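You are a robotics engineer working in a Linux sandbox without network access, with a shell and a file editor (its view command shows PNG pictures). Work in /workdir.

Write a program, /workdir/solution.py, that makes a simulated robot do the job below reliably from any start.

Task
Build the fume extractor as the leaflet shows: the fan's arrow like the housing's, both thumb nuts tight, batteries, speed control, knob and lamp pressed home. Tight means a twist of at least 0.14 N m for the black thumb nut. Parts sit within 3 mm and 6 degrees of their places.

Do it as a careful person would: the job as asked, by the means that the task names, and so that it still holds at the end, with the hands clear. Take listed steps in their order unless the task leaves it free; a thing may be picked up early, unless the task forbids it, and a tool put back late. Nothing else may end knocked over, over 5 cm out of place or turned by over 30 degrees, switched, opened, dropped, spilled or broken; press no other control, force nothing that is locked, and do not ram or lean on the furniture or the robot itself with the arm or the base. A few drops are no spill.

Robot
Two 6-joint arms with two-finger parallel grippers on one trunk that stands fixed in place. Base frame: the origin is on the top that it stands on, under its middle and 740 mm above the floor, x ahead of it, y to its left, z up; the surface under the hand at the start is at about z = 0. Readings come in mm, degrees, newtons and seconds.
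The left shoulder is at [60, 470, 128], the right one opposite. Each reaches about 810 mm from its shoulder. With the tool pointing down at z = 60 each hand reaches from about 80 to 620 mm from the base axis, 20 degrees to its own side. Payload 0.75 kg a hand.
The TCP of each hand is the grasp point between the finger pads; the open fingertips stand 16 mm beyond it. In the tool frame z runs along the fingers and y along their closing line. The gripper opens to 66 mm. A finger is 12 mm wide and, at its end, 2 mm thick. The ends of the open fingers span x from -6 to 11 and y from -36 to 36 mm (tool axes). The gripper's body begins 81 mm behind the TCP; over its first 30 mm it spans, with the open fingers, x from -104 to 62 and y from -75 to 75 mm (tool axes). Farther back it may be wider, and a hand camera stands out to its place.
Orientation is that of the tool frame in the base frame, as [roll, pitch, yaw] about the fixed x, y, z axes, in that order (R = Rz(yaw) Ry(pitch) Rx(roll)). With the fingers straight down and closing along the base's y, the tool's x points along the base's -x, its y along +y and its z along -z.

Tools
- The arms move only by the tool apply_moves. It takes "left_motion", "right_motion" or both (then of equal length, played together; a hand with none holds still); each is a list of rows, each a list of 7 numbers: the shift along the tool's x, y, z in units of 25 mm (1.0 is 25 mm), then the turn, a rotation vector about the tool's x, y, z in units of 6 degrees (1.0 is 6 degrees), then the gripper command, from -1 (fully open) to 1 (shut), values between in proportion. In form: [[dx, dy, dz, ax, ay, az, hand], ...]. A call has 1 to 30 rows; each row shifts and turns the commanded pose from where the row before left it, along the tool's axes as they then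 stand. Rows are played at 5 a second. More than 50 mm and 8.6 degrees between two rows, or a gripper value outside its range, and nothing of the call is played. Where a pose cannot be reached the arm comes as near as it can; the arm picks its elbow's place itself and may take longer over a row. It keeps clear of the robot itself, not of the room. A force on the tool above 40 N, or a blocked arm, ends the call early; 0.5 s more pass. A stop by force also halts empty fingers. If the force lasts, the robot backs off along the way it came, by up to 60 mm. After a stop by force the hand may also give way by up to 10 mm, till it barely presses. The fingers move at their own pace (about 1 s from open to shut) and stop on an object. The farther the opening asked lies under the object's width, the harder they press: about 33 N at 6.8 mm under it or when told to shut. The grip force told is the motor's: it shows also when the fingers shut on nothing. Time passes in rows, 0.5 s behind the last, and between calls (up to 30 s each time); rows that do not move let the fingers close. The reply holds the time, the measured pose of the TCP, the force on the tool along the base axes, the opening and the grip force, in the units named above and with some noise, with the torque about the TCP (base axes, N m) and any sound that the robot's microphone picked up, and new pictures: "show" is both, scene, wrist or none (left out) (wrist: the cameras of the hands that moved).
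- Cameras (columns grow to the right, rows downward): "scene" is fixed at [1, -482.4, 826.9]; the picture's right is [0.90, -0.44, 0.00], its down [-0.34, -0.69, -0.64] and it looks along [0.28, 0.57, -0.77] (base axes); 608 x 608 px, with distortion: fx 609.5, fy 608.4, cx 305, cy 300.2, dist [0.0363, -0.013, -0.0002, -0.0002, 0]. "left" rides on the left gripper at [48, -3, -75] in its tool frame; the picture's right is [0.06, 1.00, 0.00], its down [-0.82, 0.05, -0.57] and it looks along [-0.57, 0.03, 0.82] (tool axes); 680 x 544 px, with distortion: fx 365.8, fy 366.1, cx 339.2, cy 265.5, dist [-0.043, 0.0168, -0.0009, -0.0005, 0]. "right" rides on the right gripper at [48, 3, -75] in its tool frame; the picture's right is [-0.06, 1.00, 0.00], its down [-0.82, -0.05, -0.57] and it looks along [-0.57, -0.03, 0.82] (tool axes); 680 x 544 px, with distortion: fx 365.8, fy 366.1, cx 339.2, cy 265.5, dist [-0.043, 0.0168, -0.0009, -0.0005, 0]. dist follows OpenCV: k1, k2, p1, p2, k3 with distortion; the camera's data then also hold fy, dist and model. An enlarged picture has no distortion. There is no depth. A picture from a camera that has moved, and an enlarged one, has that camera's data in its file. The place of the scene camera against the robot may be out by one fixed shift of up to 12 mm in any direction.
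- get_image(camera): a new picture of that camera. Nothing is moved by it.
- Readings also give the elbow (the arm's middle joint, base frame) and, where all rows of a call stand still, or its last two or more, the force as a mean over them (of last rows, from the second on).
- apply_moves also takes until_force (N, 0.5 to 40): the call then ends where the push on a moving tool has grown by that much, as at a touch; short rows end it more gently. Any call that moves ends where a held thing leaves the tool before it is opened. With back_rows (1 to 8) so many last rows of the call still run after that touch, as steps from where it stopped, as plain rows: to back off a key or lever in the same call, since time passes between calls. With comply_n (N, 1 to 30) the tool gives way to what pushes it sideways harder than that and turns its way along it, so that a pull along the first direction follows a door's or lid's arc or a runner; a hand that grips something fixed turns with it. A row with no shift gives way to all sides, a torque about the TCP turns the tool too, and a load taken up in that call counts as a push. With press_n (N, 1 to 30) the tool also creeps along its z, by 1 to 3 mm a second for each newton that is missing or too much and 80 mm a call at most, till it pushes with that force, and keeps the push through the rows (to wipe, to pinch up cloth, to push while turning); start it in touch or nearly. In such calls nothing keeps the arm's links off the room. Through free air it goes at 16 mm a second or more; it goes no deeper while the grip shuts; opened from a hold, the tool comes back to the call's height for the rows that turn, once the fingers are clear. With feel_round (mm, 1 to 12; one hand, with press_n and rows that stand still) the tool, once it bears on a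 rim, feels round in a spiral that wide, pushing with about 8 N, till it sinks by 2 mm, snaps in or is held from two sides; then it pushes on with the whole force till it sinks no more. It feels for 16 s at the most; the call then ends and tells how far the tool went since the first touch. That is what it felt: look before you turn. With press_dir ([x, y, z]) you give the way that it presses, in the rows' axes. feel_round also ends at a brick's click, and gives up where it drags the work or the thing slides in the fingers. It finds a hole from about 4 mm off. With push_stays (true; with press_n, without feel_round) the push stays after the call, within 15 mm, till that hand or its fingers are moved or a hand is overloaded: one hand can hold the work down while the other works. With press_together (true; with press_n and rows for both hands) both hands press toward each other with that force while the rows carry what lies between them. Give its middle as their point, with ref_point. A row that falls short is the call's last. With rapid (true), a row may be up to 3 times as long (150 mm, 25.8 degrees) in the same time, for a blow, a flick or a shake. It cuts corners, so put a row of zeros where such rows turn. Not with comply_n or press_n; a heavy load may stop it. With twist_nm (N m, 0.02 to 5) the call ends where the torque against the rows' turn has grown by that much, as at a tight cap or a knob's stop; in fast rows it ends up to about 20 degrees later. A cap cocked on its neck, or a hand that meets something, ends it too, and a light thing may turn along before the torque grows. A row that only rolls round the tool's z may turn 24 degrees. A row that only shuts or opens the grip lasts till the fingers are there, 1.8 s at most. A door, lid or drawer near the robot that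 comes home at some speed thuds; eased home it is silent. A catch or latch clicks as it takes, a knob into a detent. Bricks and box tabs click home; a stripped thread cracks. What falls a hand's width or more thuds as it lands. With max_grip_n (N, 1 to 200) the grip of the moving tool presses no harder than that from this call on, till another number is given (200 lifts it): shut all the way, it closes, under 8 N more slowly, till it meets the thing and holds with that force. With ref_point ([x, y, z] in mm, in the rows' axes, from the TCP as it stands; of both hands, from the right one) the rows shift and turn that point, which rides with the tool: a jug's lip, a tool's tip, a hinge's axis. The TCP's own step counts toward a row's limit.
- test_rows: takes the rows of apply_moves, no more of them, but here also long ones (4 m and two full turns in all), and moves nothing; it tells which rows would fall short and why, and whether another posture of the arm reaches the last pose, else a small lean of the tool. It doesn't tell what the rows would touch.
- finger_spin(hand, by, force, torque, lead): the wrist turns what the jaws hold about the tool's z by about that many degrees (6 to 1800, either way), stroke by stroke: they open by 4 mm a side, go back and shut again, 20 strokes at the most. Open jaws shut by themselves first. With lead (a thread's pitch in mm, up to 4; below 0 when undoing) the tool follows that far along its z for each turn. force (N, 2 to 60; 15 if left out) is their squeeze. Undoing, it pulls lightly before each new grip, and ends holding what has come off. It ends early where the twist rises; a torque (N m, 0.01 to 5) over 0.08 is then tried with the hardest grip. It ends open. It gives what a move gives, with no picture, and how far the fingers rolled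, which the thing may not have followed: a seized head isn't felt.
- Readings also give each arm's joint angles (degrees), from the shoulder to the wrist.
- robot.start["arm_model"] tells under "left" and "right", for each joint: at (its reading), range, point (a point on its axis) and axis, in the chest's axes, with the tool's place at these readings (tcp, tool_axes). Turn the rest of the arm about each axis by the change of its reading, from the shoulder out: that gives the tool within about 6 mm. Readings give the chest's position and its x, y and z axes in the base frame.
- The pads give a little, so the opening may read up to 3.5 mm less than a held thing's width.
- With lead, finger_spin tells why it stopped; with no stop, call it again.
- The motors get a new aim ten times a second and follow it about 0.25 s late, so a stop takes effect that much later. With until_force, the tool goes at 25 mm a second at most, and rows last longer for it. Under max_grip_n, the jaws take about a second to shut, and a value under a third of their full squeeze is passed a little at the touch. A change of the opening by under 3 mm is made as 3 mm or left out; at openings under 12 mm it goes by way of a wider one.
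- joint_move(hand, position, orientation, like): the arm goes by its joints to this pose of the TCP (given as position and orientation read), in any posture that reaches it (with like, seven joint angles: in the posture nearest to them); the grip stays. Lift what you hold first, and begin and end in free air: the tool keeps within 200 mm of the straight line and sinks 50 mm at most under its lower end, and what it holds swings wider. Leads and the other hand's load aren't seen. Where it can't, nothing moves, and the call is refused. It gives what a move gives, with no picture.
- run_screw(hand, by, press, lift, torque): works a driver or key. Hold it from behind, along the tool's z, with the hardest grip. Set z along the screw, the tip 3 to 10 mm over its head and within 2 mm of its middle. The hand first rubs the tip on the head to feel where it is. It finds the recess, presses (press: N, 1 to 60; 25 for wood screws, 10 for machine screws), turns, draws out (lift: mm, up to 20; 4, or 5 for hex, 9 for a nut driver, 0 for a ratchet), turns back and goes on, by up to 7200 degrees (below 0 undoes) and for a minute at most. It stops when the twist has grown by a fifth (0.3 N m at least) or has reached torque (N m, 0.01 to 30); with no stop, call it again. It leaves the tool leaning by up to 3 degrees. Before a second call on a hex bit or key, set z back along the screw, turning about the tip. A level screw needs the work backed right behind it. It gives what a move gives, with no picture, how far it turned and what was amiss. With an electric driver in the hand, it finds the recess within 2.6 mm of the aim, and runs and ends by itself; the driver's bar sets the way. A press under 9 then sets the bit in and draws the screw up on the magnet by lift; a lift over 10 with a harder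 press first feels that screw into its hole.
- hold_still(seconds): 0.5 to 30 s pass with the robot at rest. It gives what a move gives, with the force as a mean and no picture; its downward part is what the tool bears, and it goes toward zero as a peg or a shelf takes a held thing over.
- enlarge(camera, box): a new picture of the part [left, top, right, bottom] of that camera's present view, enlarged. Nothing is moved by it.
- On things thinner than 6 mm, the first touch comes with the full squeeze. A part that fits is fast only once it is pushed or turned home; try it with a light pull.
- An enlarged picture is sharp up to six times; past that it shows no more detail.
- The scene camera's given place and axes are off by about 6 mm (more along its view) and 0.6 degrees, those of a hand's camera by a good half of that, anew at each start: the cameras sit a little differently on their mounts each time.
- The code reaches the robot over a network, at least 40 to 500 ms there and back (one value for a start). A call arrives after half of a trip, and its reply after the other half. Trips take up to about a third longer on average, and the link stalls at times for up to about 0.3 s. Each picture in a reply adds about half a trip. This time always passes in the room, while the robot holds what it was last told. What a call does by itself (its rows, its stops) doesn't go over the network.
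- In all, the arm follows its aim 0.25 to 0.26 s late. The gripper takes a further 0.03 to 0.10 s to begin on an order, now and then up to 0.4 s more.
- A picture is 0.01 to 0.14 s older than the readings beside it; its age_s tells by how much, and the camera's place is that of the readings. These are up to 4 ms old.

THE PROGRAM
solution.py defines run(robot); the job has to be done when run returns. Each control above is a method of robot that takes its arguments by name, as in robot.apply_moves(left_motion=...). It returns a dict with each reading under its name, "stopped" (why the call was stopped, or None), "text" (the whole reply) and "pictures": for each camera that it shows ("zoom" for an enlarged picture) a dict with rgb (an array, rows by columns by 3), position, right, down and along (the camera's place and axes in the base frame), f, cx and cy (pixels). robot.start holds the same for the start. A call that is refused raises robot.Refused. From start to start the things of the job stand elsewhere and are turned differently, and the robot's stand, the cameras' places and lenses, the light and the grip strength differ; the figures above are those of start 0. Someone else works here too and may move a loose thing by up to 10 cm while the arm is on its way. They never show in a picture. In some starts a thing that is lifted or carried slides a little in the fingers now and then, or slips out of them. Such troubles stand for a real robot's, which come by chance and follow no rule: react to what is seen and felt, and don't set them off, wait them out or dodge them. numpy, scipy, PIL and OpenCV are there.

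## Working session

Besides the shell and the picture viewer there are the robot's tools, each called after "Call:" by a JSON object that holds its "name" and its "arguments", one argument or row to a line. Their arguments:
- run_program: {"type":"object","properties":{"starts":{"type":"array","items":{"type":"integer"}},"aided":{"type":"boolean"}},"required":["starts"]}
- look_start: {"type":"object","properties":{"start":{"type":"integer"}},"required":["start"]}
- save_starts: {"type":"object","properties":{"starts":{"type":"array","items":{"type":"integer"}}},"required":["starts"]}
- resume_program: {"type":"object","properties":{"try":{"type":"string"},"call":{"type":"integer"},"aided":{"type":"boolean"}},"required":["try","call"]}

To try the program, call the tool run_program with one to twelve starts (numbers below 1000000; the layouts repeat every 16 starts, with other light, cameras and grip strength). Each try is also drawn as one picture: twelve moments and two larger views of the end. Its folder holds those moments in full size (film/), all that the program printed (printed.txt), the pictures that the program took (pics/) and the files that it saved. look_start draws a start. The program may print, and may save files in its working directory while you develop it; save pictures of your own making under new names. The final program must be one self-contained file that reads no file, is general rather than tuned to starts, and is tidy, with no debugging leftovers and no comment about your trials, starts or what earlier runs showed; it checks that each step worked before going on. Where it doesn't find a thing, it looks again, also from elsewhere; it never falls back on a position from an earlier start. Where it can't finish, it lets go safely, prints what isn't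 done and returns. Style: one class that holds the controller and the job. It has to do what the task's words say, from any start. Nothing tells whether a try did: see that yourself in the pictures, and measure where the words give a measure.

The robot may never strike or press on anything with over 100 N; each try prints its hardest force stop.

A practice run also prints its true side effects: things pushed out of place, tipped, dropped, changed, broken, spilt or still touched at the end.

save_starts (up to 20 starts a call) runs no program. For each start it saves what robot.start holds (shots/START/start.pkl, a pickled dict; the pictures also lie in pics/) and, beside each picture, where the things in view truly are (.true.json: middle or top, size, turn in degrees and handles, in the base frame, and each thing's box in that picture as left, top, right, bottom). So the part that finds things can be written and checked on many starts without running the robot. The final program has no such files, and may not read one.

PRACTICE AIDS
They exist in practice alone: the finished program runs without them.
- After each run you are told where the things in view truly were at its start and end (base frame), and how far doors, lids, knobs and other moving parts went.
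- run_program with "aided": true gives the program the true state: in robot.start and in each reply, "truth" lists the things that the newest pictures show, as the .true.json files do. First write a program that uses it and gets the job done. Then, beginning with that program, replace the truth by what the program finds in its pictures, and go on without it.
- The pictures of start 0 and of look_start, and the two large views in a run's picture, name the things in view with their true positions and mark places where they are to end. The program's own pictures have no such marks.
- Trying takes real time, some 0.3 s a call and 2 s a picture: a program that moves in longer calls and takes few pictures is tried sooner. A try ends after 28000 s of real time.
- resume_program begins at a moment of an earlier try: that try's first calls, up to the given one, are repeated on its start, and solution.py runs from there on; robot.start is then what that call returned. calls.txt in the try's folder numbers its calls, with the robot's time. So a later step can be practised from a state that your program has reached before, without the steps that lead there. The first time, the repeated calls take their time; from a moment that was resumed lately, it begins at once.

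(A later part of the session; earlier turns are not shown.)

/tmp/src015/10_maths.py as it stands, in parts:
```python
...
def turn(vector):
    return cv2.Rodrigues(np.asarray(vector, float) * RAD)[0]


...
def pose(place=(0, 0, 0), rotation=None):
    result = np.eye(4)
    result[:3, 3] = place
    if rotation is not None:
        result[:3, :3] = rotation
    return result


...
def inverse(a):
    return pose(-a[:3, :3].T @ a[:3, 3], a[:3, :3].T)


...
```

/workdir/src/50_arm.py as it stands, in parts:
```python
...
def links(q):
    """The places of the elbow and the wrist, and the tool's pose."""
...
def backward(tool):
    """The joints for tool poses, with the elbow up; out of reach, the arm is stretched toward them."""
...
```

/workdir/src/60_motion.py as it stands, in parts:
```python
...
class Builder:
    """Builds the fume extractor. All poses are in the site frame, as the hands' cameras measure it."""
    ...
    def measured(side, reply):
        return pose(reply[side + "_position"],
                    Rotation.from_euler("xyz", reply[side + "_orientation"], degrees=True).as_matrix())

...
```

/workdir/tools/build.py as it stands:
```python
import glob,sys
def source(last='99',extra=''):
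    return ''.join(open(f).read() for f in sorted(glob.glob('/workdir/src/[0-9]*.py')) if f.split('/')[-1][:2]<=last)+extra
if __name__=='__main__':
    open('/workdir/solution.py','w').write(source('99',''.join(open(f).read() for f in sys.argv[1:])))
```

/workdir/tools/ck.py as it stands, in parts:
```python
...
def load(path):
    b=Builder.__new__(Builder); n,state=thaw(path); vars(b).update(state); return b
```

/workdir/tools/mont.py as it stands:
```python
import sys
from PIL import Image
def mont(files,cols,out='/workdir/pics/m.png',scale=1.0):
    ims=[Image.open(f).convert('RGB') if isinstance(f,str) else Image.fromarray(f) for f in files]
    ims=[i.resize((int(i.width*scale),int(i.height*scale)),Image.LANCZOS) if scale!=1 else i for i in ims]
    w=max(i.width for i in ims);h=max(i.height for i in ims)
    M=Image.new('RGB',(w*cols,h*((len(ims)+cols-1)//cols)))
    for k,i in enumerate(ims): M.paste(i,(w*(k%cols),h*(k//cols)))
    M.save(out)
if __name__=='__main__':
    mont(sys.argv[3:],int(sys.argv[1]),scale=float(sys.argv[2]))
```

```bash
cd /workdir && cat tools/lib.py | head -30; cat > tools/aims.py <<'E'
exec(open('/workdir/tools/lib.py').read())
run,side,a,b=sys.argv[1],sys.argv[2],int(sys.argv[3]),int(sys.argv[4])
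L=pickle.load(open(f'/workdir/runs/{run}/log.pkl','rb'))
s=pickle.load(open(f'/workdir/shots/{int(run.split("start")[1])%16}/start.pkl','rb'))
base=pose(np.add(s["chest position"], s["arm_model"][side]["point"][1]))
cmd=None
for n,(name,k,r) in enumerate(L,1):
    m=Builder.measured(side,r)
    if name=='joint_move' and k['hand']==side: cmd=pose(k['position'],Rotation.from_euler('xyz',k['orientation'],degrees=True).as_matrix())
    if name=='apply_moves' and side+'_motion' in k and cmd is not None:
        for row in k[side+'_motion']: cmd=cmd@pose(np.array(row[:3])*25,turn(np.array(row[3:6])*6))
        if r['stopped']: cmd=m
    if a<=n<=b:
        q=backward(inverse(base)@m); c=backward(inverse(base)@cmd)
        print(n,name[:5],len(k.get(side+'_motion',[])),'q',q.round(1),'aim-q',(c-q).round(2),'z',m[2,3].round(1),np.array(r[side+'_force']))
E
python3 tools/aims.py 017_start10 right 414 476
```

```text
import sys,pickle,time,glob,os,json;sys.path.insert(0,'/workdir/tools')
from build import source
from mont import mont
exec(source('98'))
SITE=site_shape(np.eye(4));FIXED=[(SITE,np.eye(4)),(TABLE,np.eye(4))]
np.set_printoptions(precision=2,suppress=True,linewidth=220)
def fat(v):
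    v.smooth=cv2.GaussianBlur(v.rgb.astype(np.float32),(0,0),.7);v.ground=None;return v
def aims(log,side):
    """replays commanded joints from a call log"""
    base=pose((60,470 if side=='left' else -470,128));C=None;out=[]
    for n,k,r in log:
        if n=='joint_move' and k['hand']==side: C=pose(k['position'],Rotation.from_euler('xyz',k['orientation'],degrees=True).as_matrix())
        elif n=='apply_moves' and side+'_motion' in k:
            for row in k[side+'_motion']: C=C@pose(np.array(row[:3])*25,turn(np.array(row[3:6])*6))
        else: continue
        out.append(Record(t=r['clock'],aim=backward(inverse(base)@C),read=backward(inverse(base)@Builder.measured(side,r)),r=r,k=k,n=n))
    return out
def plot(series,out='/workdir/pics/m.png',W=1500,H=190):
    """series: list of (title,[(x,y,colour)...])"""
    im=np.full((H*len(series),W,3),255,np.uint8)
    for i,(title,curves) in enumerate(series):
        xs=np.concatenate([c[0] for c in curves]);ys=np.concatenate([c[1] for c in curves])
        f=lambda x,y:np.c_[50+(x-xs.min())/(np.ptp(xs)+1e-9)*(W-60),i*H+H-8-(y-ys.min())/(np.ptp(ys)+1e-9)*(H-16)].astype(np.int32)
        st=10**np.floor(np.log10(np.ptp(ys)/2+1e-9));st*=1 if np.ptp(ys)/st<9 else 2 if np.ptp(ys)/st<14 else 5
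        for y in np.arange(np.ceil(ys.min()/st)*st,ys.max(),st):
            p=f(np.array([xs.min(),xs.max()]),np.array([y,y]));cv2.line(im,p[0],p[1],(215,215,215));cv2.putText(im,f'{y:.1f}',(2,p[0,1]+4),0,.4,(0,0,0))
        for x,y,c in curves:
            p=f(np.array(x),np.array(y));cv2.polylines(im,[p],False,c,1,cv2.LINE_AA)
            for q in p: cv2.circle(im,q,2,c,-1)
414 apply 5 q [ 27.   -2.3 128.8  -3.1  52.2 -50.2] aim-q [ 0.42 -0.77 -1.07  0.   -0.14  0.81] z 52.4 [-0.3  0.7 -5.2]
415 apply 16 q [ 67.4  45.   30.5  -3.5 103.4   9.3] aim-q [ 0.19  2.13 -6.51  0.03  2.92  0.46] z 173.8 [ -7.9 -17.8  -6.7]
416 apply 2 q [66.9 44.8 36.4 -3.6 98.9  8.9] aim-q [-0.09  0.3  -4.1   0.04  1.9   0.01] z 145.5 [ 7.8 18.6  5.7]
417 apply 1 q [66.8 44.7 36.7 -3.5 98.7  8.9] aim-q [-0.05  0.45 -4.38 -0.04  2.15  0.02] z 145.5 [ 7.3 19.1  5.5]
418 apply 2 q [66.7 41.5 42.5 -3.4 93.7  9.1] aim-q [-0.03 -0.64 -3.2  -0.09  1.47  0.74] z 145.6 [ 8.5 20.4  3.8]
419 apply 1 q [66.7 41.5 42.5 -3.4 93.7  9.1] aim-q [-0.01 -0.63 -3.2  -0.1   1.46  0.75] z 145.7 [ 8.4 19.9  3.1]
420 apply 1 q [66.8 42.8 39.9 -3.5 96.   9.6] aim-q [ 0.36  0.41 -2.55 -0.01  0.54  0.36] z 146.6 [ -5.8 -15.6  -3.2]
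421 apply 1 q [66.8 42.9 39.8 -3.5 95.2  9.2] aim-q [-0.13  0.39 -2.54  0.01  0.81 -0.03] z 146.3 [-0.7  3.3  2.7]
422 apply 1 q [66.8 42.9 39.8 -3.4 95.7  9.2] aim-q [-0.11  0.45 -2.6  -0.09  0.8   0.35] z 146.3 [-4.6 -9.9 -2.3]
423 apply 1 q [66.8 43.  39.6 -3.4 95.9  9.2] aim-q [-0.09  0.36 -2.44 -0.12  0.67  0.64] z 146.2 [-3.3 -7.4 -1.7]
424 apply 1 q [66.7 43.  39.6 -3.3 95.7  9.3] aim-q [ 0.18  0.35 -2.5  -0.2   0.71  0.56] z 145.9 [ -5.  -11.   -2.6]
425 apply 1 q [66.7 43.1 39.6 -3.4 95.8  9.3] aim-q [ 0.42  0.3  -2.49 -0.14  0.83 -0.12] z 145.6 [-4.2 -9.5 -3.9]
426 apply 7 q [66.8 41.6 43.  -3.6 92.7  9. ] aim-q [ 0.35 -0.15 -1.54 -0.01  1.09  0.22] z 141.9 [ 5.6 11.6  4.7]
427 apply 1 q [66.8 41.6 43.1 -3.6 92.7  9. ] aim-q [ 0.35 -0.15 -1.57 -0.01  1.11  0.21] z 141.8 [ 5.3 11.   4.3]
428 apply 2 q [66.8 42.4 40.7 -3.5 95.   9.3] aim-q [-0.11  0.66 -3.03 -0.06  1.06  0.61] z 146.3 [ -7.9 -17.3  -4.1]
429 apply 1 q [66.8 42.4 40.7 -3.5 95.   9.3] aim-q [-0.11  0.66 -3.03 -0.06  1.06  0.61] z 146.3 [ -7.2 -17.   -5.1]
430 apply 1 q [66.8 43.4 38.6 -3.3 96.9  9.3] aim-q [-0.14  0.62 -2.9  -0.1   0.76  0.26] z 146.9 [ -9.  -18.3  -5.9]
431 apply 1 q [66.7 43.4 38.7 -3.2 96.9  9.3] aim-q [-0.11  0.64 -2.93 -0.19  0.79  0.29] z 146.9 [ -6.3 -13.   -2.2]
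432 apply 1 q [66.7 43.5 38.7 -3.2 96.9  9.5] aim-q [ 0.14  0.62 -2.94 -0.21  0.82  0.41] z 146.6 [-2.6 -5.4 -0.4]
433 apply 1 q [66.7 43.5 38.8 -3.3 96.5  9.3] aim-q [ 0.14  0.65 -3.07 -0.19  1.25 -0.1 ] z 146.2 [2.9 6.1 4.1]
434 apply 1 q [66.8 43.4 39.  -3.3 96.4  9.2] aim-q [ 0.12  0.67 -3.3  -0.22  1.44 -0.03] z 145.1 [2.7 7.9 4.1]
435 apply 1 q [66.8 43.8 38.2 -3.5 97.2  9.2] aim-q [-0.12  0.3  -2.47  0.02  0.7   0.62] z 145.8 [-3.3 -5.8  0.4]
436 apply 7 q [66.8 41.9 42.2 -3.4 93.6  9.4] aim-q [-0.14  0.17 -1.88  0.03  1.26  0.5 ] z 143.7 [ 6.3 15.8  7.1]
437 apply 1 q [66.8 41.8 42.4 -3.5 93.4  9.4] aim-q [-0.14  0.25 -2.05  0.05  1.45  0.49] z 143.6 [ 5.9 14.6  6.9]
438 apply 2 q [66.7 43.  39.7 -3.3 96.2  9.3] aim-q [-0.08  0.3  -2.52 -0.21  0.57 -0.11] z 145.4 [ -7.4 -18.   -4.3]
439 apply 1 q [66.7 43.  39.7 -3.3 96.2  9.2] aim-q [-0.07  0.28 -2.49 -0.21  0.56 -0.1 ] z 145.4 [ -7.6 -17.4  -4.3]
440 apply 1 q [66.7 43.5 38.9 -3.4 95.9  9.3] aim-q [ 0.39 -0.1  -1.91 -0.15  0.33  0.61] z 144.7 [ -7.1 -18.3  -4.5]
441 apply 1 q [66.7 42.8 40.5 -3.5 95.2  9.5] aim-q [ 0.14 -1.29 -1.97 -0.09  1.66  0.38] z 143.0 [ 3.8  7.3 -5. ]
442 apply 1 q [66.7 42.9 39.8 -3.4 96.2  9.2] aim-q [ 0.17  0.45 -2.75 -0.09  0.72 -0.01] z 145.7 [ -6.5 -15.9  -3.8]
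443 apply 1 q [66.7 43.2 39.4 -3.5 96.   9.2] aim-q [ 0.42  0.2  -2.35 -0.09  0.29  0.63] z 145.5 [ -4.3 -13.6  -2.4]
444 apply 1 q [66.7 43.1 39.2 -3.5 95.9  9.4] aim-q [ 0.39 -1.46 -2.17 -0.07  0.31  0.5 ] z 147.3 [ 1.1  0.8 -4.5]
445 apply 8 q [66.8 40.8 43.9 -3.5 92.4  9.1] aim-q [-0.16  0.69 -2.45 -0.08  1.53  0.11] z 144.8 [0.6 2.7 4.8]
446 apply 1 q [66.8 40.8 43.9 -3.5 92.4  9.1] aim-q [-0.16  0.69 -2.45 -0.08  1.53  0.11] z 144.8 [1.8 3.3 3.4]
447 apply 2 q [66.6 44.  37.9 -3.4 97.6  9.2] aim-q [-0.02  0.75 -3.29 -0.05  1.05  0.67] z 145.7 [ -8.6 -17.1  -4.6]
448 apply 1 q [66.6 44.  37.8 -3.4 97.6  9.2] aim-q [-0.01  0.74 -3.26 -0.05  1.04  0.68] z 145.7 [ -6.3 -12.9  -3.6]
449 apply 1 q [66.6 44.3 37.4 -3.3 98.1  9.4] aim-q [ 0.48  0.75 -3.37  0.03  0.93  0.36] z 145.5 [ -7.8 -18.4  -4.7]
450 apply 1 q [66.6 44.2 37.5 -3.4 97.8  9. ] aim-q [ 0.47  0.81 -3.44 -0.03  1.19  0.18] z 145.5 [-1.8 -3.9 -0.1]
451 apply 1 q [66.6 44.3 37.4 -3.3 97.5  9. ] aim-q [ 0.45  0.76 -3.36  0.02  1.51  0.75] z 145.3 [3.6 5.5 3. ]
452 apply 1 q [66.6 44.3 37.4 -3.3 97.5  9. ] aim-q [ 0.44  0.8  -3.43 -0.07  1.6   0.77] z 145.2 [2.4 5.4 2.4]
453 apply 1 q [66.7 44.3 37.5 -3.3 97.6  9.4] aim-q [ 0.17  0.82 -3.46 -0.01  1.57  0.38] z 145.0 [2.3 3.5 2.3]
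454 apply 1 q [66.7 44.3 37.3 -3.3 97.8  9.3] aim-q [ 0.15  0.76 -3.32 -0.05  1.37 -0.06] z 145.0 [ -5.6 -10.7  -2.8]
455 apply 7 q [66.6 42.3 41.3 -3.1 94.6  9.2] aim-q [-0.08  0.58 -2.5  -0.22  1.4  -0.02] z 144.2 [-5.2 -9.7 -3.1]
456 apply 1 q [66.7 42.3 41.2 -3.2 94.6  9.2] aim-q [-0.11  0.56 -2.46 -0.12  1.37 -0.05] z 144.2 [-4.4 -8.8 -2.9]
457 apply 2 q [66.7 42.9 39.9 -3.2 96.6  9.2] aim-q [ 0.52  1.3  -4.22 -0.24  1.71  0.67] z 145.3 [ -5.6 -18.1  -4. ]
458 apply 1 q [66.7 43.1 39.6 -3.2 96.8  9.2] aim-q [ 0.48  1.16 -3.96 -0.15  1.48  0.66] z 145.3 [ -6.4 -16.5  -3.5]
459 apply 1 q [66.7 43.4 39.  -3.2 97.2  9.2] aim-q [ 0.44  1.14 -3.93 -0.13  1.53  0.67] z 145.3 [ -6.9 -17.5  -3.8]
460 apply 1 q [66.7 43.8 38.3 -3.2 97.8  9.4] aim-q [ 0.18  0.76 -3.19 -0.18  0.9   0.51] z 145.3 [ -7.7 -18.   -4.3]
461 apply 1 q [66.7 43.9 38.2 -3.2 97.2  9.2] aim-q [ 0.2   0.65 -3.03 -0.2   0.67  0.07] z 145.0 [ -5.7 -14.5  -3. ]
462 apply 1 q [66.8 44.  38.1 -3.4 97.3  9.1] aim-q [ 0.4   0.6  -2.94 -0.02  1.39  0.76] z 145.0 [-1.1 -4.2  0.6]
463 apply 1 q [66.7 43.9 38.3 -3.3 97.1  9.2] aim-q [-0.07  0.66 -3.14 -0.    1.65  0.71] z 144.5 [ 4.  11.7  6.1]
464 apply 1 q [66.7 44.  38.3 -3.3 96.9  9.7] aim-q [ 0.47  0.59 -3.17 -0.06  1.84  0.24] z 143.6 [ 8.5 16.7  7.6]
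465 apply 7 q [66.8 42.2 41.6 -3.5 94.2  9.4] aim-q [ 0.4   0.09 -1.8   0.2   1.36 -0.13] z 143.6 [ 8.5 16.7  8.3]
466 apply 1 q [66.8 42.1 41.8 -3.5 94.   9.4] aim-q [ 0.39  0.22 -2.03  0.21  1.57 -0.15] z 143.6 [2.  0.4 0.4]
467 apply 2 q [66.7 43.9 38.1 -3.4 97.8  9.2] aim-q [-0.26  0.68 -3.05  0.13  0.86 -0.05] z 145.3 [ -8.4 -17.2  -4.7]
468 apply 1 q [66.7 43.9 38.1 -3.4 97.8  9.2] aim-q [-0.25  0.67 -3.02  0.13  0.85 -0.04] z 145.3 [ -8.2 -17.   -4.6]
469 apply 1 q [66.6 43.3 38.1 -3.2 96.8  9.1] aim-q [-0.11 -0.99 -2.52 -0.13  0.63 -0.  ] z 151.4 [ 6.8 17.1  1.3]
470 apply 1 q [66.6 43.5 38.2 -3.1 97.3  9.1] aim-q [-0.09  0.68 -2.56 -0.28  0.94  0.34] z 148.4 [-1.3 -1.9  2.7]
471 apply 1 q [66.5 43.7 38.3 -3.5 96.7  9.3] aim-q [ 0.2   0.58 -2.68  0.07  0.72  0.39] z 146.8 [-3.  -6.3  0.4]
472 apply 1 q [66.6 43.8 38.7 -3.2 96.4  9.4] aim-q [ 0.37  0.49 -3.13 -0.06  1.76 -0.26] z 143.5 [ 8.2 17.5  6.9]
473 apply 1 q [66.6 43.7 38.8 -3.1 96.4  8.9] aim-q [-0.14  0.54 -3.2  -0.28  1.85  0.22] z 143.5 [1.5 3.4 1.1]
474 apply 1 q [66.6 43.7 38.8 -3.1 96.4  9.2] aim-q [-0.15  0.55 -3.22 -0.29  1.86  0.55] z 143.5 [-0.9 -1.1 -1.9]
475 apply 7 q [66.6 41.9 42.1 -3.1 93.6  9.1] aim-q [-0.16  0.19 -1.9  -0.33  1.41  0.31] z 143.6 [ 7.7 19.3  8.7]
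476 apply 1 q [66.6 41.9 42.1 -3.1 93.6  9.1] aim-q [-0.17  0.17 -1.89 -0.33  1.42  0.3 ] z 143.5 [ 7.  18.1  7.5]
```

```bash
cd /workdir && python3 - <<'E'
import pickle,glob,collections,re
L=pickle.load(open('/workdir/runs/017_start10/log.pkl','rb'))
print(L[414][2]['text'])
C=collections.Counter()
for f in glob.glob('/workdir/runs/01[5-7]*/log.pkl'):
    for n,k,r in pickle.load(open(f,'rb')):
        for l in r['text'].split('\n'):
            if not l.startswith(('clock','left_','right_','chest','left joints','right joints','stops so far')): C[re.sub(r'[\d.]+','#',l)[:220]]+=1
for l,c in C.most_common(): print(c,l)
E
cat > /tmp/lagscan.py <<'E'
exec(open('/workdir/tools/lib.py').read())
for f in sorted(glob.glob('/workdir/runs/017*/log.pkl')):
    L=pickle.load(open(f,'rb')); st=int(f.split('start')[1].split('/')[0])
    s=pickle.load(open(f'/workdir/shots/{st%16}/start.pkl','rb'))
    for side in ('left','right'):
        base=pose(np.add(s["chest position"], s["arm_model"][side]["point"][1])); cmd=None; rows=[]; least=999
        for n,(name,k,r) in enumerate(L,1):
            m=Builder.measured(side,r)
            if name=='joint_move' and k['hand']==side: cmd=pose(k['position'],Rotation.from_euler('xyz',k['orientation'],degrees=True).as_matrix()); least=999
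            elif name=='apply_moves' and side+'_motion' in k and cmd is not None:
                for row in k[side+'_motion']:
                    cmd=cmd@pose(np.array(row[:3])*25,turn(np.array(row[3:6])*6)); least=min(least,backward(inverse(base)@cmd)[2])
                if r['stopped'] or 'press_n' in k: cmd=None; continue
                q=backward(inverse(base)@m); c=backward(inverse(base)@cmd)
                rows.append((n,q[2],c[2]-q[2],least,np.linalg.norm(links(c)[1])-np.linalg.norm(links(q)[1])))
        R=np.array(rows); out=[]
        for lo,hi in ((0,22),(22,26),(26,30),(30,36),(36,45),(45,60)):
            m=(R[:,3]>=lo)&(R[:,3]<hi)&(R[:,1]<50)
            out.append(f'{lo}-{hi}: n{m.sum()} {np.median(R[m,2]) if m.any() else 0:.1f}/{np.median(R[m,4]) if m.any() else 0:.1f}')
        print(st,side,' | '.join(out))
E
python3 /tmp/lagscan.py
```

```text
clock: 881.5
left_position: [221.2, 468.4, 253.7]
left_orientation: [-178.1, 1.3, 179.9]
left_force: [1.1, -0.6, 1.5]
left_torque: [-0.03, -0.04, 0.07]
left_gripper_width: 66.0
left_gripper_force: 0.1
left_joint angles: [-1.8, -38.1, 0.0, 118.0, 1.9, 98.9, -1.6]
left_elbow: [-77.8, 466.1, 400.9]
right_position: [282.3, 31.9, 173.8]
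right_orientation: [-176.8, 1.7, -122.7]
right_force: [-7.9, -17.8, -6.7]
right_torque: [0.14, 0.05, 0.12]
right_gripper_width: 20.1
right_gripper_force: 32.9
right_joint angles: [67.3, 45.1, 0.0, 30.4, -3.5, 103.4, 9.2]
right_elbow: [158.0, -235.1, 298.0]
right joints allow a turn about the tool's z of: [160.0, -180.0]
chest position: [0.2, 0.1, 128.1]
chest axes: [[1.0, 0.0, 0.0], [0.0, 1.0, 0.0], [0.0, 0.0, 1.0]]
61 stopped in row # (left hand): the torque grew by the amount asked; the commanded pose is now the measured one
42 heard: snap
11 stopped in row # (left hand): the held thing left the tool; the commanded pose is now the measured one
3 left hand out of reach, approached as far as the arm can: row # (row #: the arm is stretched; short by # mm and # degrees)
2 stopped in row # (left hand): the force on the tool passed its limit at # N (the readings are from after the stop); the commanded pose is now the measured one
2 heard: thud
2 left hand out of reach, approached as far as the arm can: row # (row #: the arm would meet the robot's body; short by # mm and # degrees)
2 left hand out of reach, approached as far as the arm can: row # (row #: joint # at its end (# is at the shoulder); short by # mm and # degrees)
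1 stopped in row # (right hand): the held thing left the tool; the commanded pose is now the measured one
1 heard: pop
1 left 0-22: n0 0.0/0.0 | 22-26: n41 -0.3/0.5 | 26-30: n0 0.0/0.0 | 30-36: n33 -0.3/0.5 | 36-45: n23 -0.7/0.9 | 45-60: n3 -1.1/1.8
1 right 0-22: n45 -1.2/1.3 | 22-26: n0 0.0/0.0 | 26-30: n14 -0.2/0.3 | 30-36: n1 0.2/-0.3 | 36-45: n1 -1.0/1.3 | 45-60: n0 0.0/0.0
10 left 0-22: n0 0.0/0.0 | 22-26: n2 -1.2/0.6 | 26-30: n2 -1.0/0.8 | 30-36: n73 -0.6/0.9 | 36-45: n65 -0.2/0.3 | 45-60: n3 -0.4/0.7
10 right 0-22: n0 0.0/0.0 | 22-26: n143 -2.8/3.4 | 26-30: n0 0.0/0.0 | 30-36: n2 0.2/-0.2 | 36-45: n15 -0.5/0.6 | 45-60: n2 -0.9/1.4
2 left 0-22: n78 -0.9/1.0 | 22-26: n3 0.0/-0.0 | 26-30: n0 0.0/0.0 | 30-36: n27 0.4/-0.5 | 36-45: n66 -0.4/0.5 | 45-60: n0 0.0/0.0
2 right 0-22: n0 0.0/0.0 | 22-26: n20 -0.4/0.5 | 26-30: n0 0.0/0.0 | 30-36: n2 -2.5/2.4 | 36-45: n5 -1.0/1.3 | 45-60: n2 -0.9/1.5
4 left 0-22: n66 -0.5/0.5 | 22-26: n3 0.2/-0.2 | 26-30: n2 -1.7/1.4 | 30-36: n79 -0.4/0.4 | 36-45: n6 -0.7/1.0 | 45-60: n0 0.0/0.0
4 right 0-22: n0 0.0/0.0 | 22-26: n38 -0.7/0.7 | 26-30: n11 -0.6/0.4 | 30-36: n5 -0.6/0.7 | 36-45: n4 -1.6/2.1 | 45-60: n2 -0.7/1.1
6 left 0-22: n0 0.0/0.0 | 22-26: n0 0.0/0.0 | 26-30: n0 0.0/0.0 | 30-36: n61 -0.4/0.6 | 36-45: n81 -0.6/0.9 | 45-60: n0 0.0/0.0
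6 right 0-22: n46 -0.9/1.2 | 22-26: n0 0.0/0.0 | 26-30: n32 -0.6/0.8 | 30-36: n2 -0.6/0.7 | 36-45: n3 -1.0/1.3 | 45-60: n0 0.0/0.0
9 left 0-22: n21 -0.3/0.4 | 22-26: n18 -0.1/0.2 | 26-30: n0 0.0/0.0 | 30-36: n32 0.1/-0.1 | 36-45: n47 -0.5/0.6 | 45-60: n2 -0.6/1.0
9 right 0-22: n2 -6.2/3.6 | 22-26: n54 -2.0/2.5 | 26-30: n18 -0.4/0.6 | 30-36: n0 0.0/0.0 | 36-45: n3 -1.3/2.0 | 45-60: n0 0.0/0.0
```

```bash
cd /workdir && python3 tools/aims.py 017_start10 right 506 562 | cut -c1-110
```

```text
506 apply 1 q [66.6 43.2 39.5 -3.2 96.2  8.9] aim-q [ 0.07  0.36 -2.34 -0.13  1.3   0.15] z 144.8 [ 4.9 12.6  
507 apply 3 q [66.6 42.8 40.3 -3.3 95.5  8.9] aim-q [ 0.08 -0.15 -2.13  0.    1.43  0.17] z 144.7 [ 8.8 19.6  
508 apply 5 q [ 66.6  44.8  32.4  -3.4 102.4   8.8] aim-q [ 0.13  0.48 -2.83  0.05  0.79  0.67] z 165.5 [ -7.9
509 apply 16 q [ 26.5  -3.3 126.5  -3.8  57.3 -50.7] aim-q [ 0.71 -0.78  0.12 -0.12 -0.87  1.09] z 67.3 [ 8.1 
510 apply 2 q [ 26.8  -1.1 128.3  -3.9  53.6 -50. ] aim-q [ 1.17  0.23 -0.05 -0.02 -0.54  1.13] z 48.7 [ 0.7 -
511 apply 1 q [ 26.8  -1.1 128.3  -4.   53.6 -49.9] aim-q [ 1.1   0.2  -0.06  0.08 -0.56  1.  ] z 48.5 [ 0.8 -
512 apply 5 q [ 28.    1.5 129.2  -5.2  50.7 -48.1] aim-q [ 1.03  0.16 -0.24 -0.37 -0.32  1.31] z 31.6 [ 0.6 -
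513 apply 1 q [ 28.2   1.2 128.3  -5.7  50.7 -47.4] aim-q [ 0.85 -1.05 -0.86  0.1  -0.49  0.73] z 36.8 [ 0.1 -
514 apply 1 q [ 28.1   1.  129.   -5.5  50.3 -48.2] aim-q [ 0.32 -0.85 -0.01  0.03 -0.17  0.8 ] z 35.2 [ 5.8  
515 apply 7 q [ 28.2   1.9 129.6  -5.6  49.3 -47.6] aim-q [ 0.86  0.55  0.01  0.06 -0.44  0.95] z 28.3 [-2.1 -
516 apply 3 q [ 28.2   1.9 129.5  -5.5  50.  -47.6] aim-q [ 0.62 -0.23 -0.75 -0.19 -0.35  0.69] z 28.7 [-5.7 -
517 apply 1 q [ 28.1   1.9 129.4  -5.5  50.  -47.7] aim-q [ 0.66 -0.23 -0.72 -0.19 -0.37  0.73] z 28.8 [-4.5 -
518 apply 6 q [ 28.2  -1.6 126.8  -5.5  56.4 -48.2] aim-q [ 0.54 -0.95 -1.18  0.17  0.13  0.63] z 57.6 [ 0.6  
519 apply 2 q [ 29.6  -1.6 125.5  -7.2  58.9 -45.5] aim-q [ 0.58 -1.01 -1.06  0.11 -0.06  0.42] z 64.1 [ 0.9 -
520 apply 1 q [ 29.6  -1.7 125.5  -7.3  58.8 -45.4] aim-q [ 0.53 -0.98 -1.05  0.19 -0.03  0.34] z 64.3 [ 0.5 -
521 apply 6 q [ 29.1   0.9 128.5  -7.2  53.3 -45.9] aim-q [ 0.39  0.08 -0.28  0.09 -0.29  0.58] z 38.2 [1.  3.
522 apply 1 q [ 29.1   0.9 128.5  -7.2  53.3 -45.9] aim-q [ 0.39  0.08 -0.31  0.09 -0.26  0.59] z 38.1 [0.5 1.
523 apply 1 q [ 28.9   0.7 127.8  -7.   53.1 -46. ] aim-q [ 0.42 -1.2  -0.99  0.11 -0.11  0.75] z 41.7 [-0.1 -
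524 apply 1 q [ 29.1   0.4 128.5  -7.   53.7 -45.9] aim-q [ 0.82 -0.87 -0.25  0.06  0.06  0.87] z 41.1 [ 7.   
525 apply 1 q [ 29.1   0.8 127.8  -6.9  53.5 -45.9] aim-q [ 0.28 -0.   -0.89 -0.05 -0.56  0.88] z 41.3 [-6.4 -
526 apply 1 q [ 29.1   0.5 128.2  -6.9  53.2 -45.8] aim-q [ 0.28 -1.03 -0.01 -0.04 -0.35  0.87] z 41.1 [ 6.1  
527 apply 5 q [ 29.1   2.4 129.2  -7.2  50.7 -45.9] aim-q [ 0.3  -0.06 -0.02  0.06 -0.39  1.09] z 27.3 [0.4 0.
528 apply 1 q [ 29.    2.3 129.2  -7.1  50.6 -45.6] aim-q [ 0.61 -1.16 -0.01  0.14 -0.3   0.9 ] z 28.0 [ 5.6  
529 apply 1 q [ 29.1   2.1 129.2  -7.2  50.7 -45.6] aim-q [ 0.57 -0.97 -0.03  0.21 -0.39  0.84] z 28.9 [ 4.1  
530 apply 5 q [ 28.9  -1.2 127.2  -6.9  55.8 -46.5] aim-q [ 0.41 -0.59 -1.08  0.   -0.02  0.97] z 54.4 [ 1.7  
531 apply 15 q [ 69.2  45.3  27.7  -7.6 105.9 -94.6] aim-q [ 0.48  0.71 -3.98 -0.31  1.6  -0.23] z 186.7 [ 4.6
532 apply 5 q [ 69.1  40.9  40.9  -7.6  96.6 -94.2] aim-q [-0.14 -0.62 -2.76 -0.13  0.85  0.49] z 160.8 [ 8.3 
533 apply 1 q [ 69.1  40.9  40.9  -7.6  96.6 -94.2] aim-q [-0.14 -0.59 -2.8  -0.14  0.85  0.5 ] z 160.9 [ 4.  
534 apply 5 q [ 69.1  40.7  44.1  -7.6  93.8 -94.2] aim-q [-0.29  1.04 -2.46 -0.29  0.87 -0.03] z 146.3 [ 2.4 
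535 apply 1 q [ 69.1  40.6  44.2  -7.6  93.7 -94.2] aim-q [-0.29  1.08 -2.54 -0.3   1.01 -0.03] z 146.3 [ 1.8 
536 apply 1 q [ 69.1  41.   43.6  -8.1  94.6 -94.2] aim-q [-0.22  0.93 -3.13 -0.35  0.83  0.05] z 146.4 [ -6.6
537 apply 1 q [ 69.   41.4  42.9  -8.1  95.1 -94.2] aim-q [-0.22  0.66 -2.57 -0.36  0.34  0.11] z 146.4 [ -6. 
538 apply 1 q [ 69.   41.6  42.7  -8.2  94.5 -94.2] aim-q [-0.18  0.41 -2.4  -0.32  0.2   0.64] z 145.1 [ -6.2
539 apply 1 q [ 69.   40.9  42.7  -8.1  94.5 -94.1] aim-q [ 0.13 -1.01 -2.49 -0.36  0.81  0.25] z 151.5 [ 3.7 
540 apply 1 q [ 69.   41.   43.5  -8.3  94.3 -94.1] aim-q [ 0.13  0.99 -3.29 -0.23  1.06 -0.05] z 147.1 [-2.7 
541 apply 1 q [ 69.   41.   43.5  -8.3  94.4 -94.2] aim-q [ 0.13  1.   -3.34 -0.06  0.99  0.01] z 146.7 [ -2.9
542 apply 8 q [ 69.   39.7  45.8  -8.2  92.3 -93.7] aim-q [ 0.16  2.25 -1.42 -0.06  0.29  0.36] z 146.6 [ 2.6 
543 apply 1 q [ 69.   39.7  45.9  -8.3  92.1 -93.7] aim-q [ 0.12  2.27 -1.46  0.03  0.41  0.33] z 146.6 [ 0.  
544 apply 2 q [ 68.8  42.1  42.8  -7.7  94.7 -94.4] aim-q [-0.17 -0.02 -2.69 -0.01  0.83  0.07] z 140.0 [ -5. 
545 apply 1 q [ 68.8  42.1  42.7  -7.7  94.8 -94.4] aim-q [-0.17 -0.   -2.65 -0.01  0.77  0.08] z 140.4 [ -5.3
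546 apply 1 q [ 69.   40.6  42.7  -8.1  94.2 -94.1] aim-q [ 0.39 -0.59 -2.66 -0.45  0.57  0.43] z 154.9 [ 7.5 
547 apply 1 q [ 69.   40.8  43.3  -8.4  94.2 -94.2] aim-q [-0.23  1.15 -3.31 -0.13  1.38 -0.08] z 149.1 [-3.6 
548 apply 1 q [ 68.9  41.   43.4  -8.3  94.6 -94.4] aim-q [-0.14  1.07 -3.38 -0.1   1.05  0.16] z 147.6 [ -6.4
549 apply 1 q [ 68.9  41.3  43.1  -8.2  94.8 -94.4] aim-q [ 0.5   0.71 -3.05 -0.34  0.83  0.76] z 145.6 [ -5.6
550 apply 1 q [ 69.   41.3  43.1  -8.3  94.2 -94.3] aim-q [ 0.49  0.72 -3.08 -0.29  0.7   0.66] z 145.5 [ -5.9
551 apply 1 q [ 69.   41.5  42.9  -8.3  94.4 -94.3] aim-q [ 0.47  0.58 -2.86 -0.18  1.28  0.65] z 145.2 [ 0.9 
552 apply 7 q [ 69.   40.4  46.1  -8.3  91.7 -93.7] aim-q [ 0.09 -0.49 -1.77 -0.07  1.1   0.28] z 138.8 [ 3.7 
553 apply 1 q [ 69.   40.4  46.1  -8.3  91.7 -93.7] aim-q [ 0.09 -0.49 -1.77 -0.07  1.1   0.28] z 138.8 [ 4.1 
554 apply 3 q [ 69.   40.3  46.3  -8.3  91.5 -93.7] aim-q [ 0.15 -0.45 -1.51 -0.18  0.85  0.33] z 138.8 [ 8.4 
555 apply 1 q [ 69.   40.4  46.6  -8.2  91.7 -93.7] aim-q [ 0.13 -0.57 -1.89 -0.24  0.65  0.34] z 135.6 [ 4.7 
556 apply 6 q [ 69.1  40.8  41.3  -8.4  97.4 -94.3] aim-q [ 0.14  1.23 -4.3  -0.22  1.73  0.11] z 159.5 [ -6.8
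557 apply 1 q [ 69.1  40.9  41.3  -8.4  97.4 -94.3] aim-q [ 0.14  1.19 -4.24 -0.22  1.7   0.11] z 159.5 [ -6.8
558 joint 0 q [ 69.   41.1  40.7  -8.7  97.9 -94.1] aim-q [ 0.17 -0.75 -0.78  0.12  0.2   0.07] z 160.6 [-3.2 
559 apply 11 q [  86.2   32.3   55.4  -39.6   90.8 -132.2] aim-q [ 0.18 -2.15  0.37 -0.57 -0.66 -0.21] z 208.4
560 apply 1 q [  86.2   32.3   55.4  -39.6   90.8 -132.2] aim-q [ 0.18 -2.12  0.34 -0.57 -0.66 -0.21] z 208.5 
561 apply 16 q [ 66.7  -0.9 103.1  -3.6  38.1 -68.3] aim-q [-0.56 -1.38 -0.37  0.82 -0.04 -0.48] z 212.5 [ 4.5
562 apply 1 q [ 66.7  -0.9 103.1  -3.6  38.1 -68.3] aim-q [-0.55 -1.37 -0.39  0.81 -0.04 -0.47] z 212.5 [3.7 9
```

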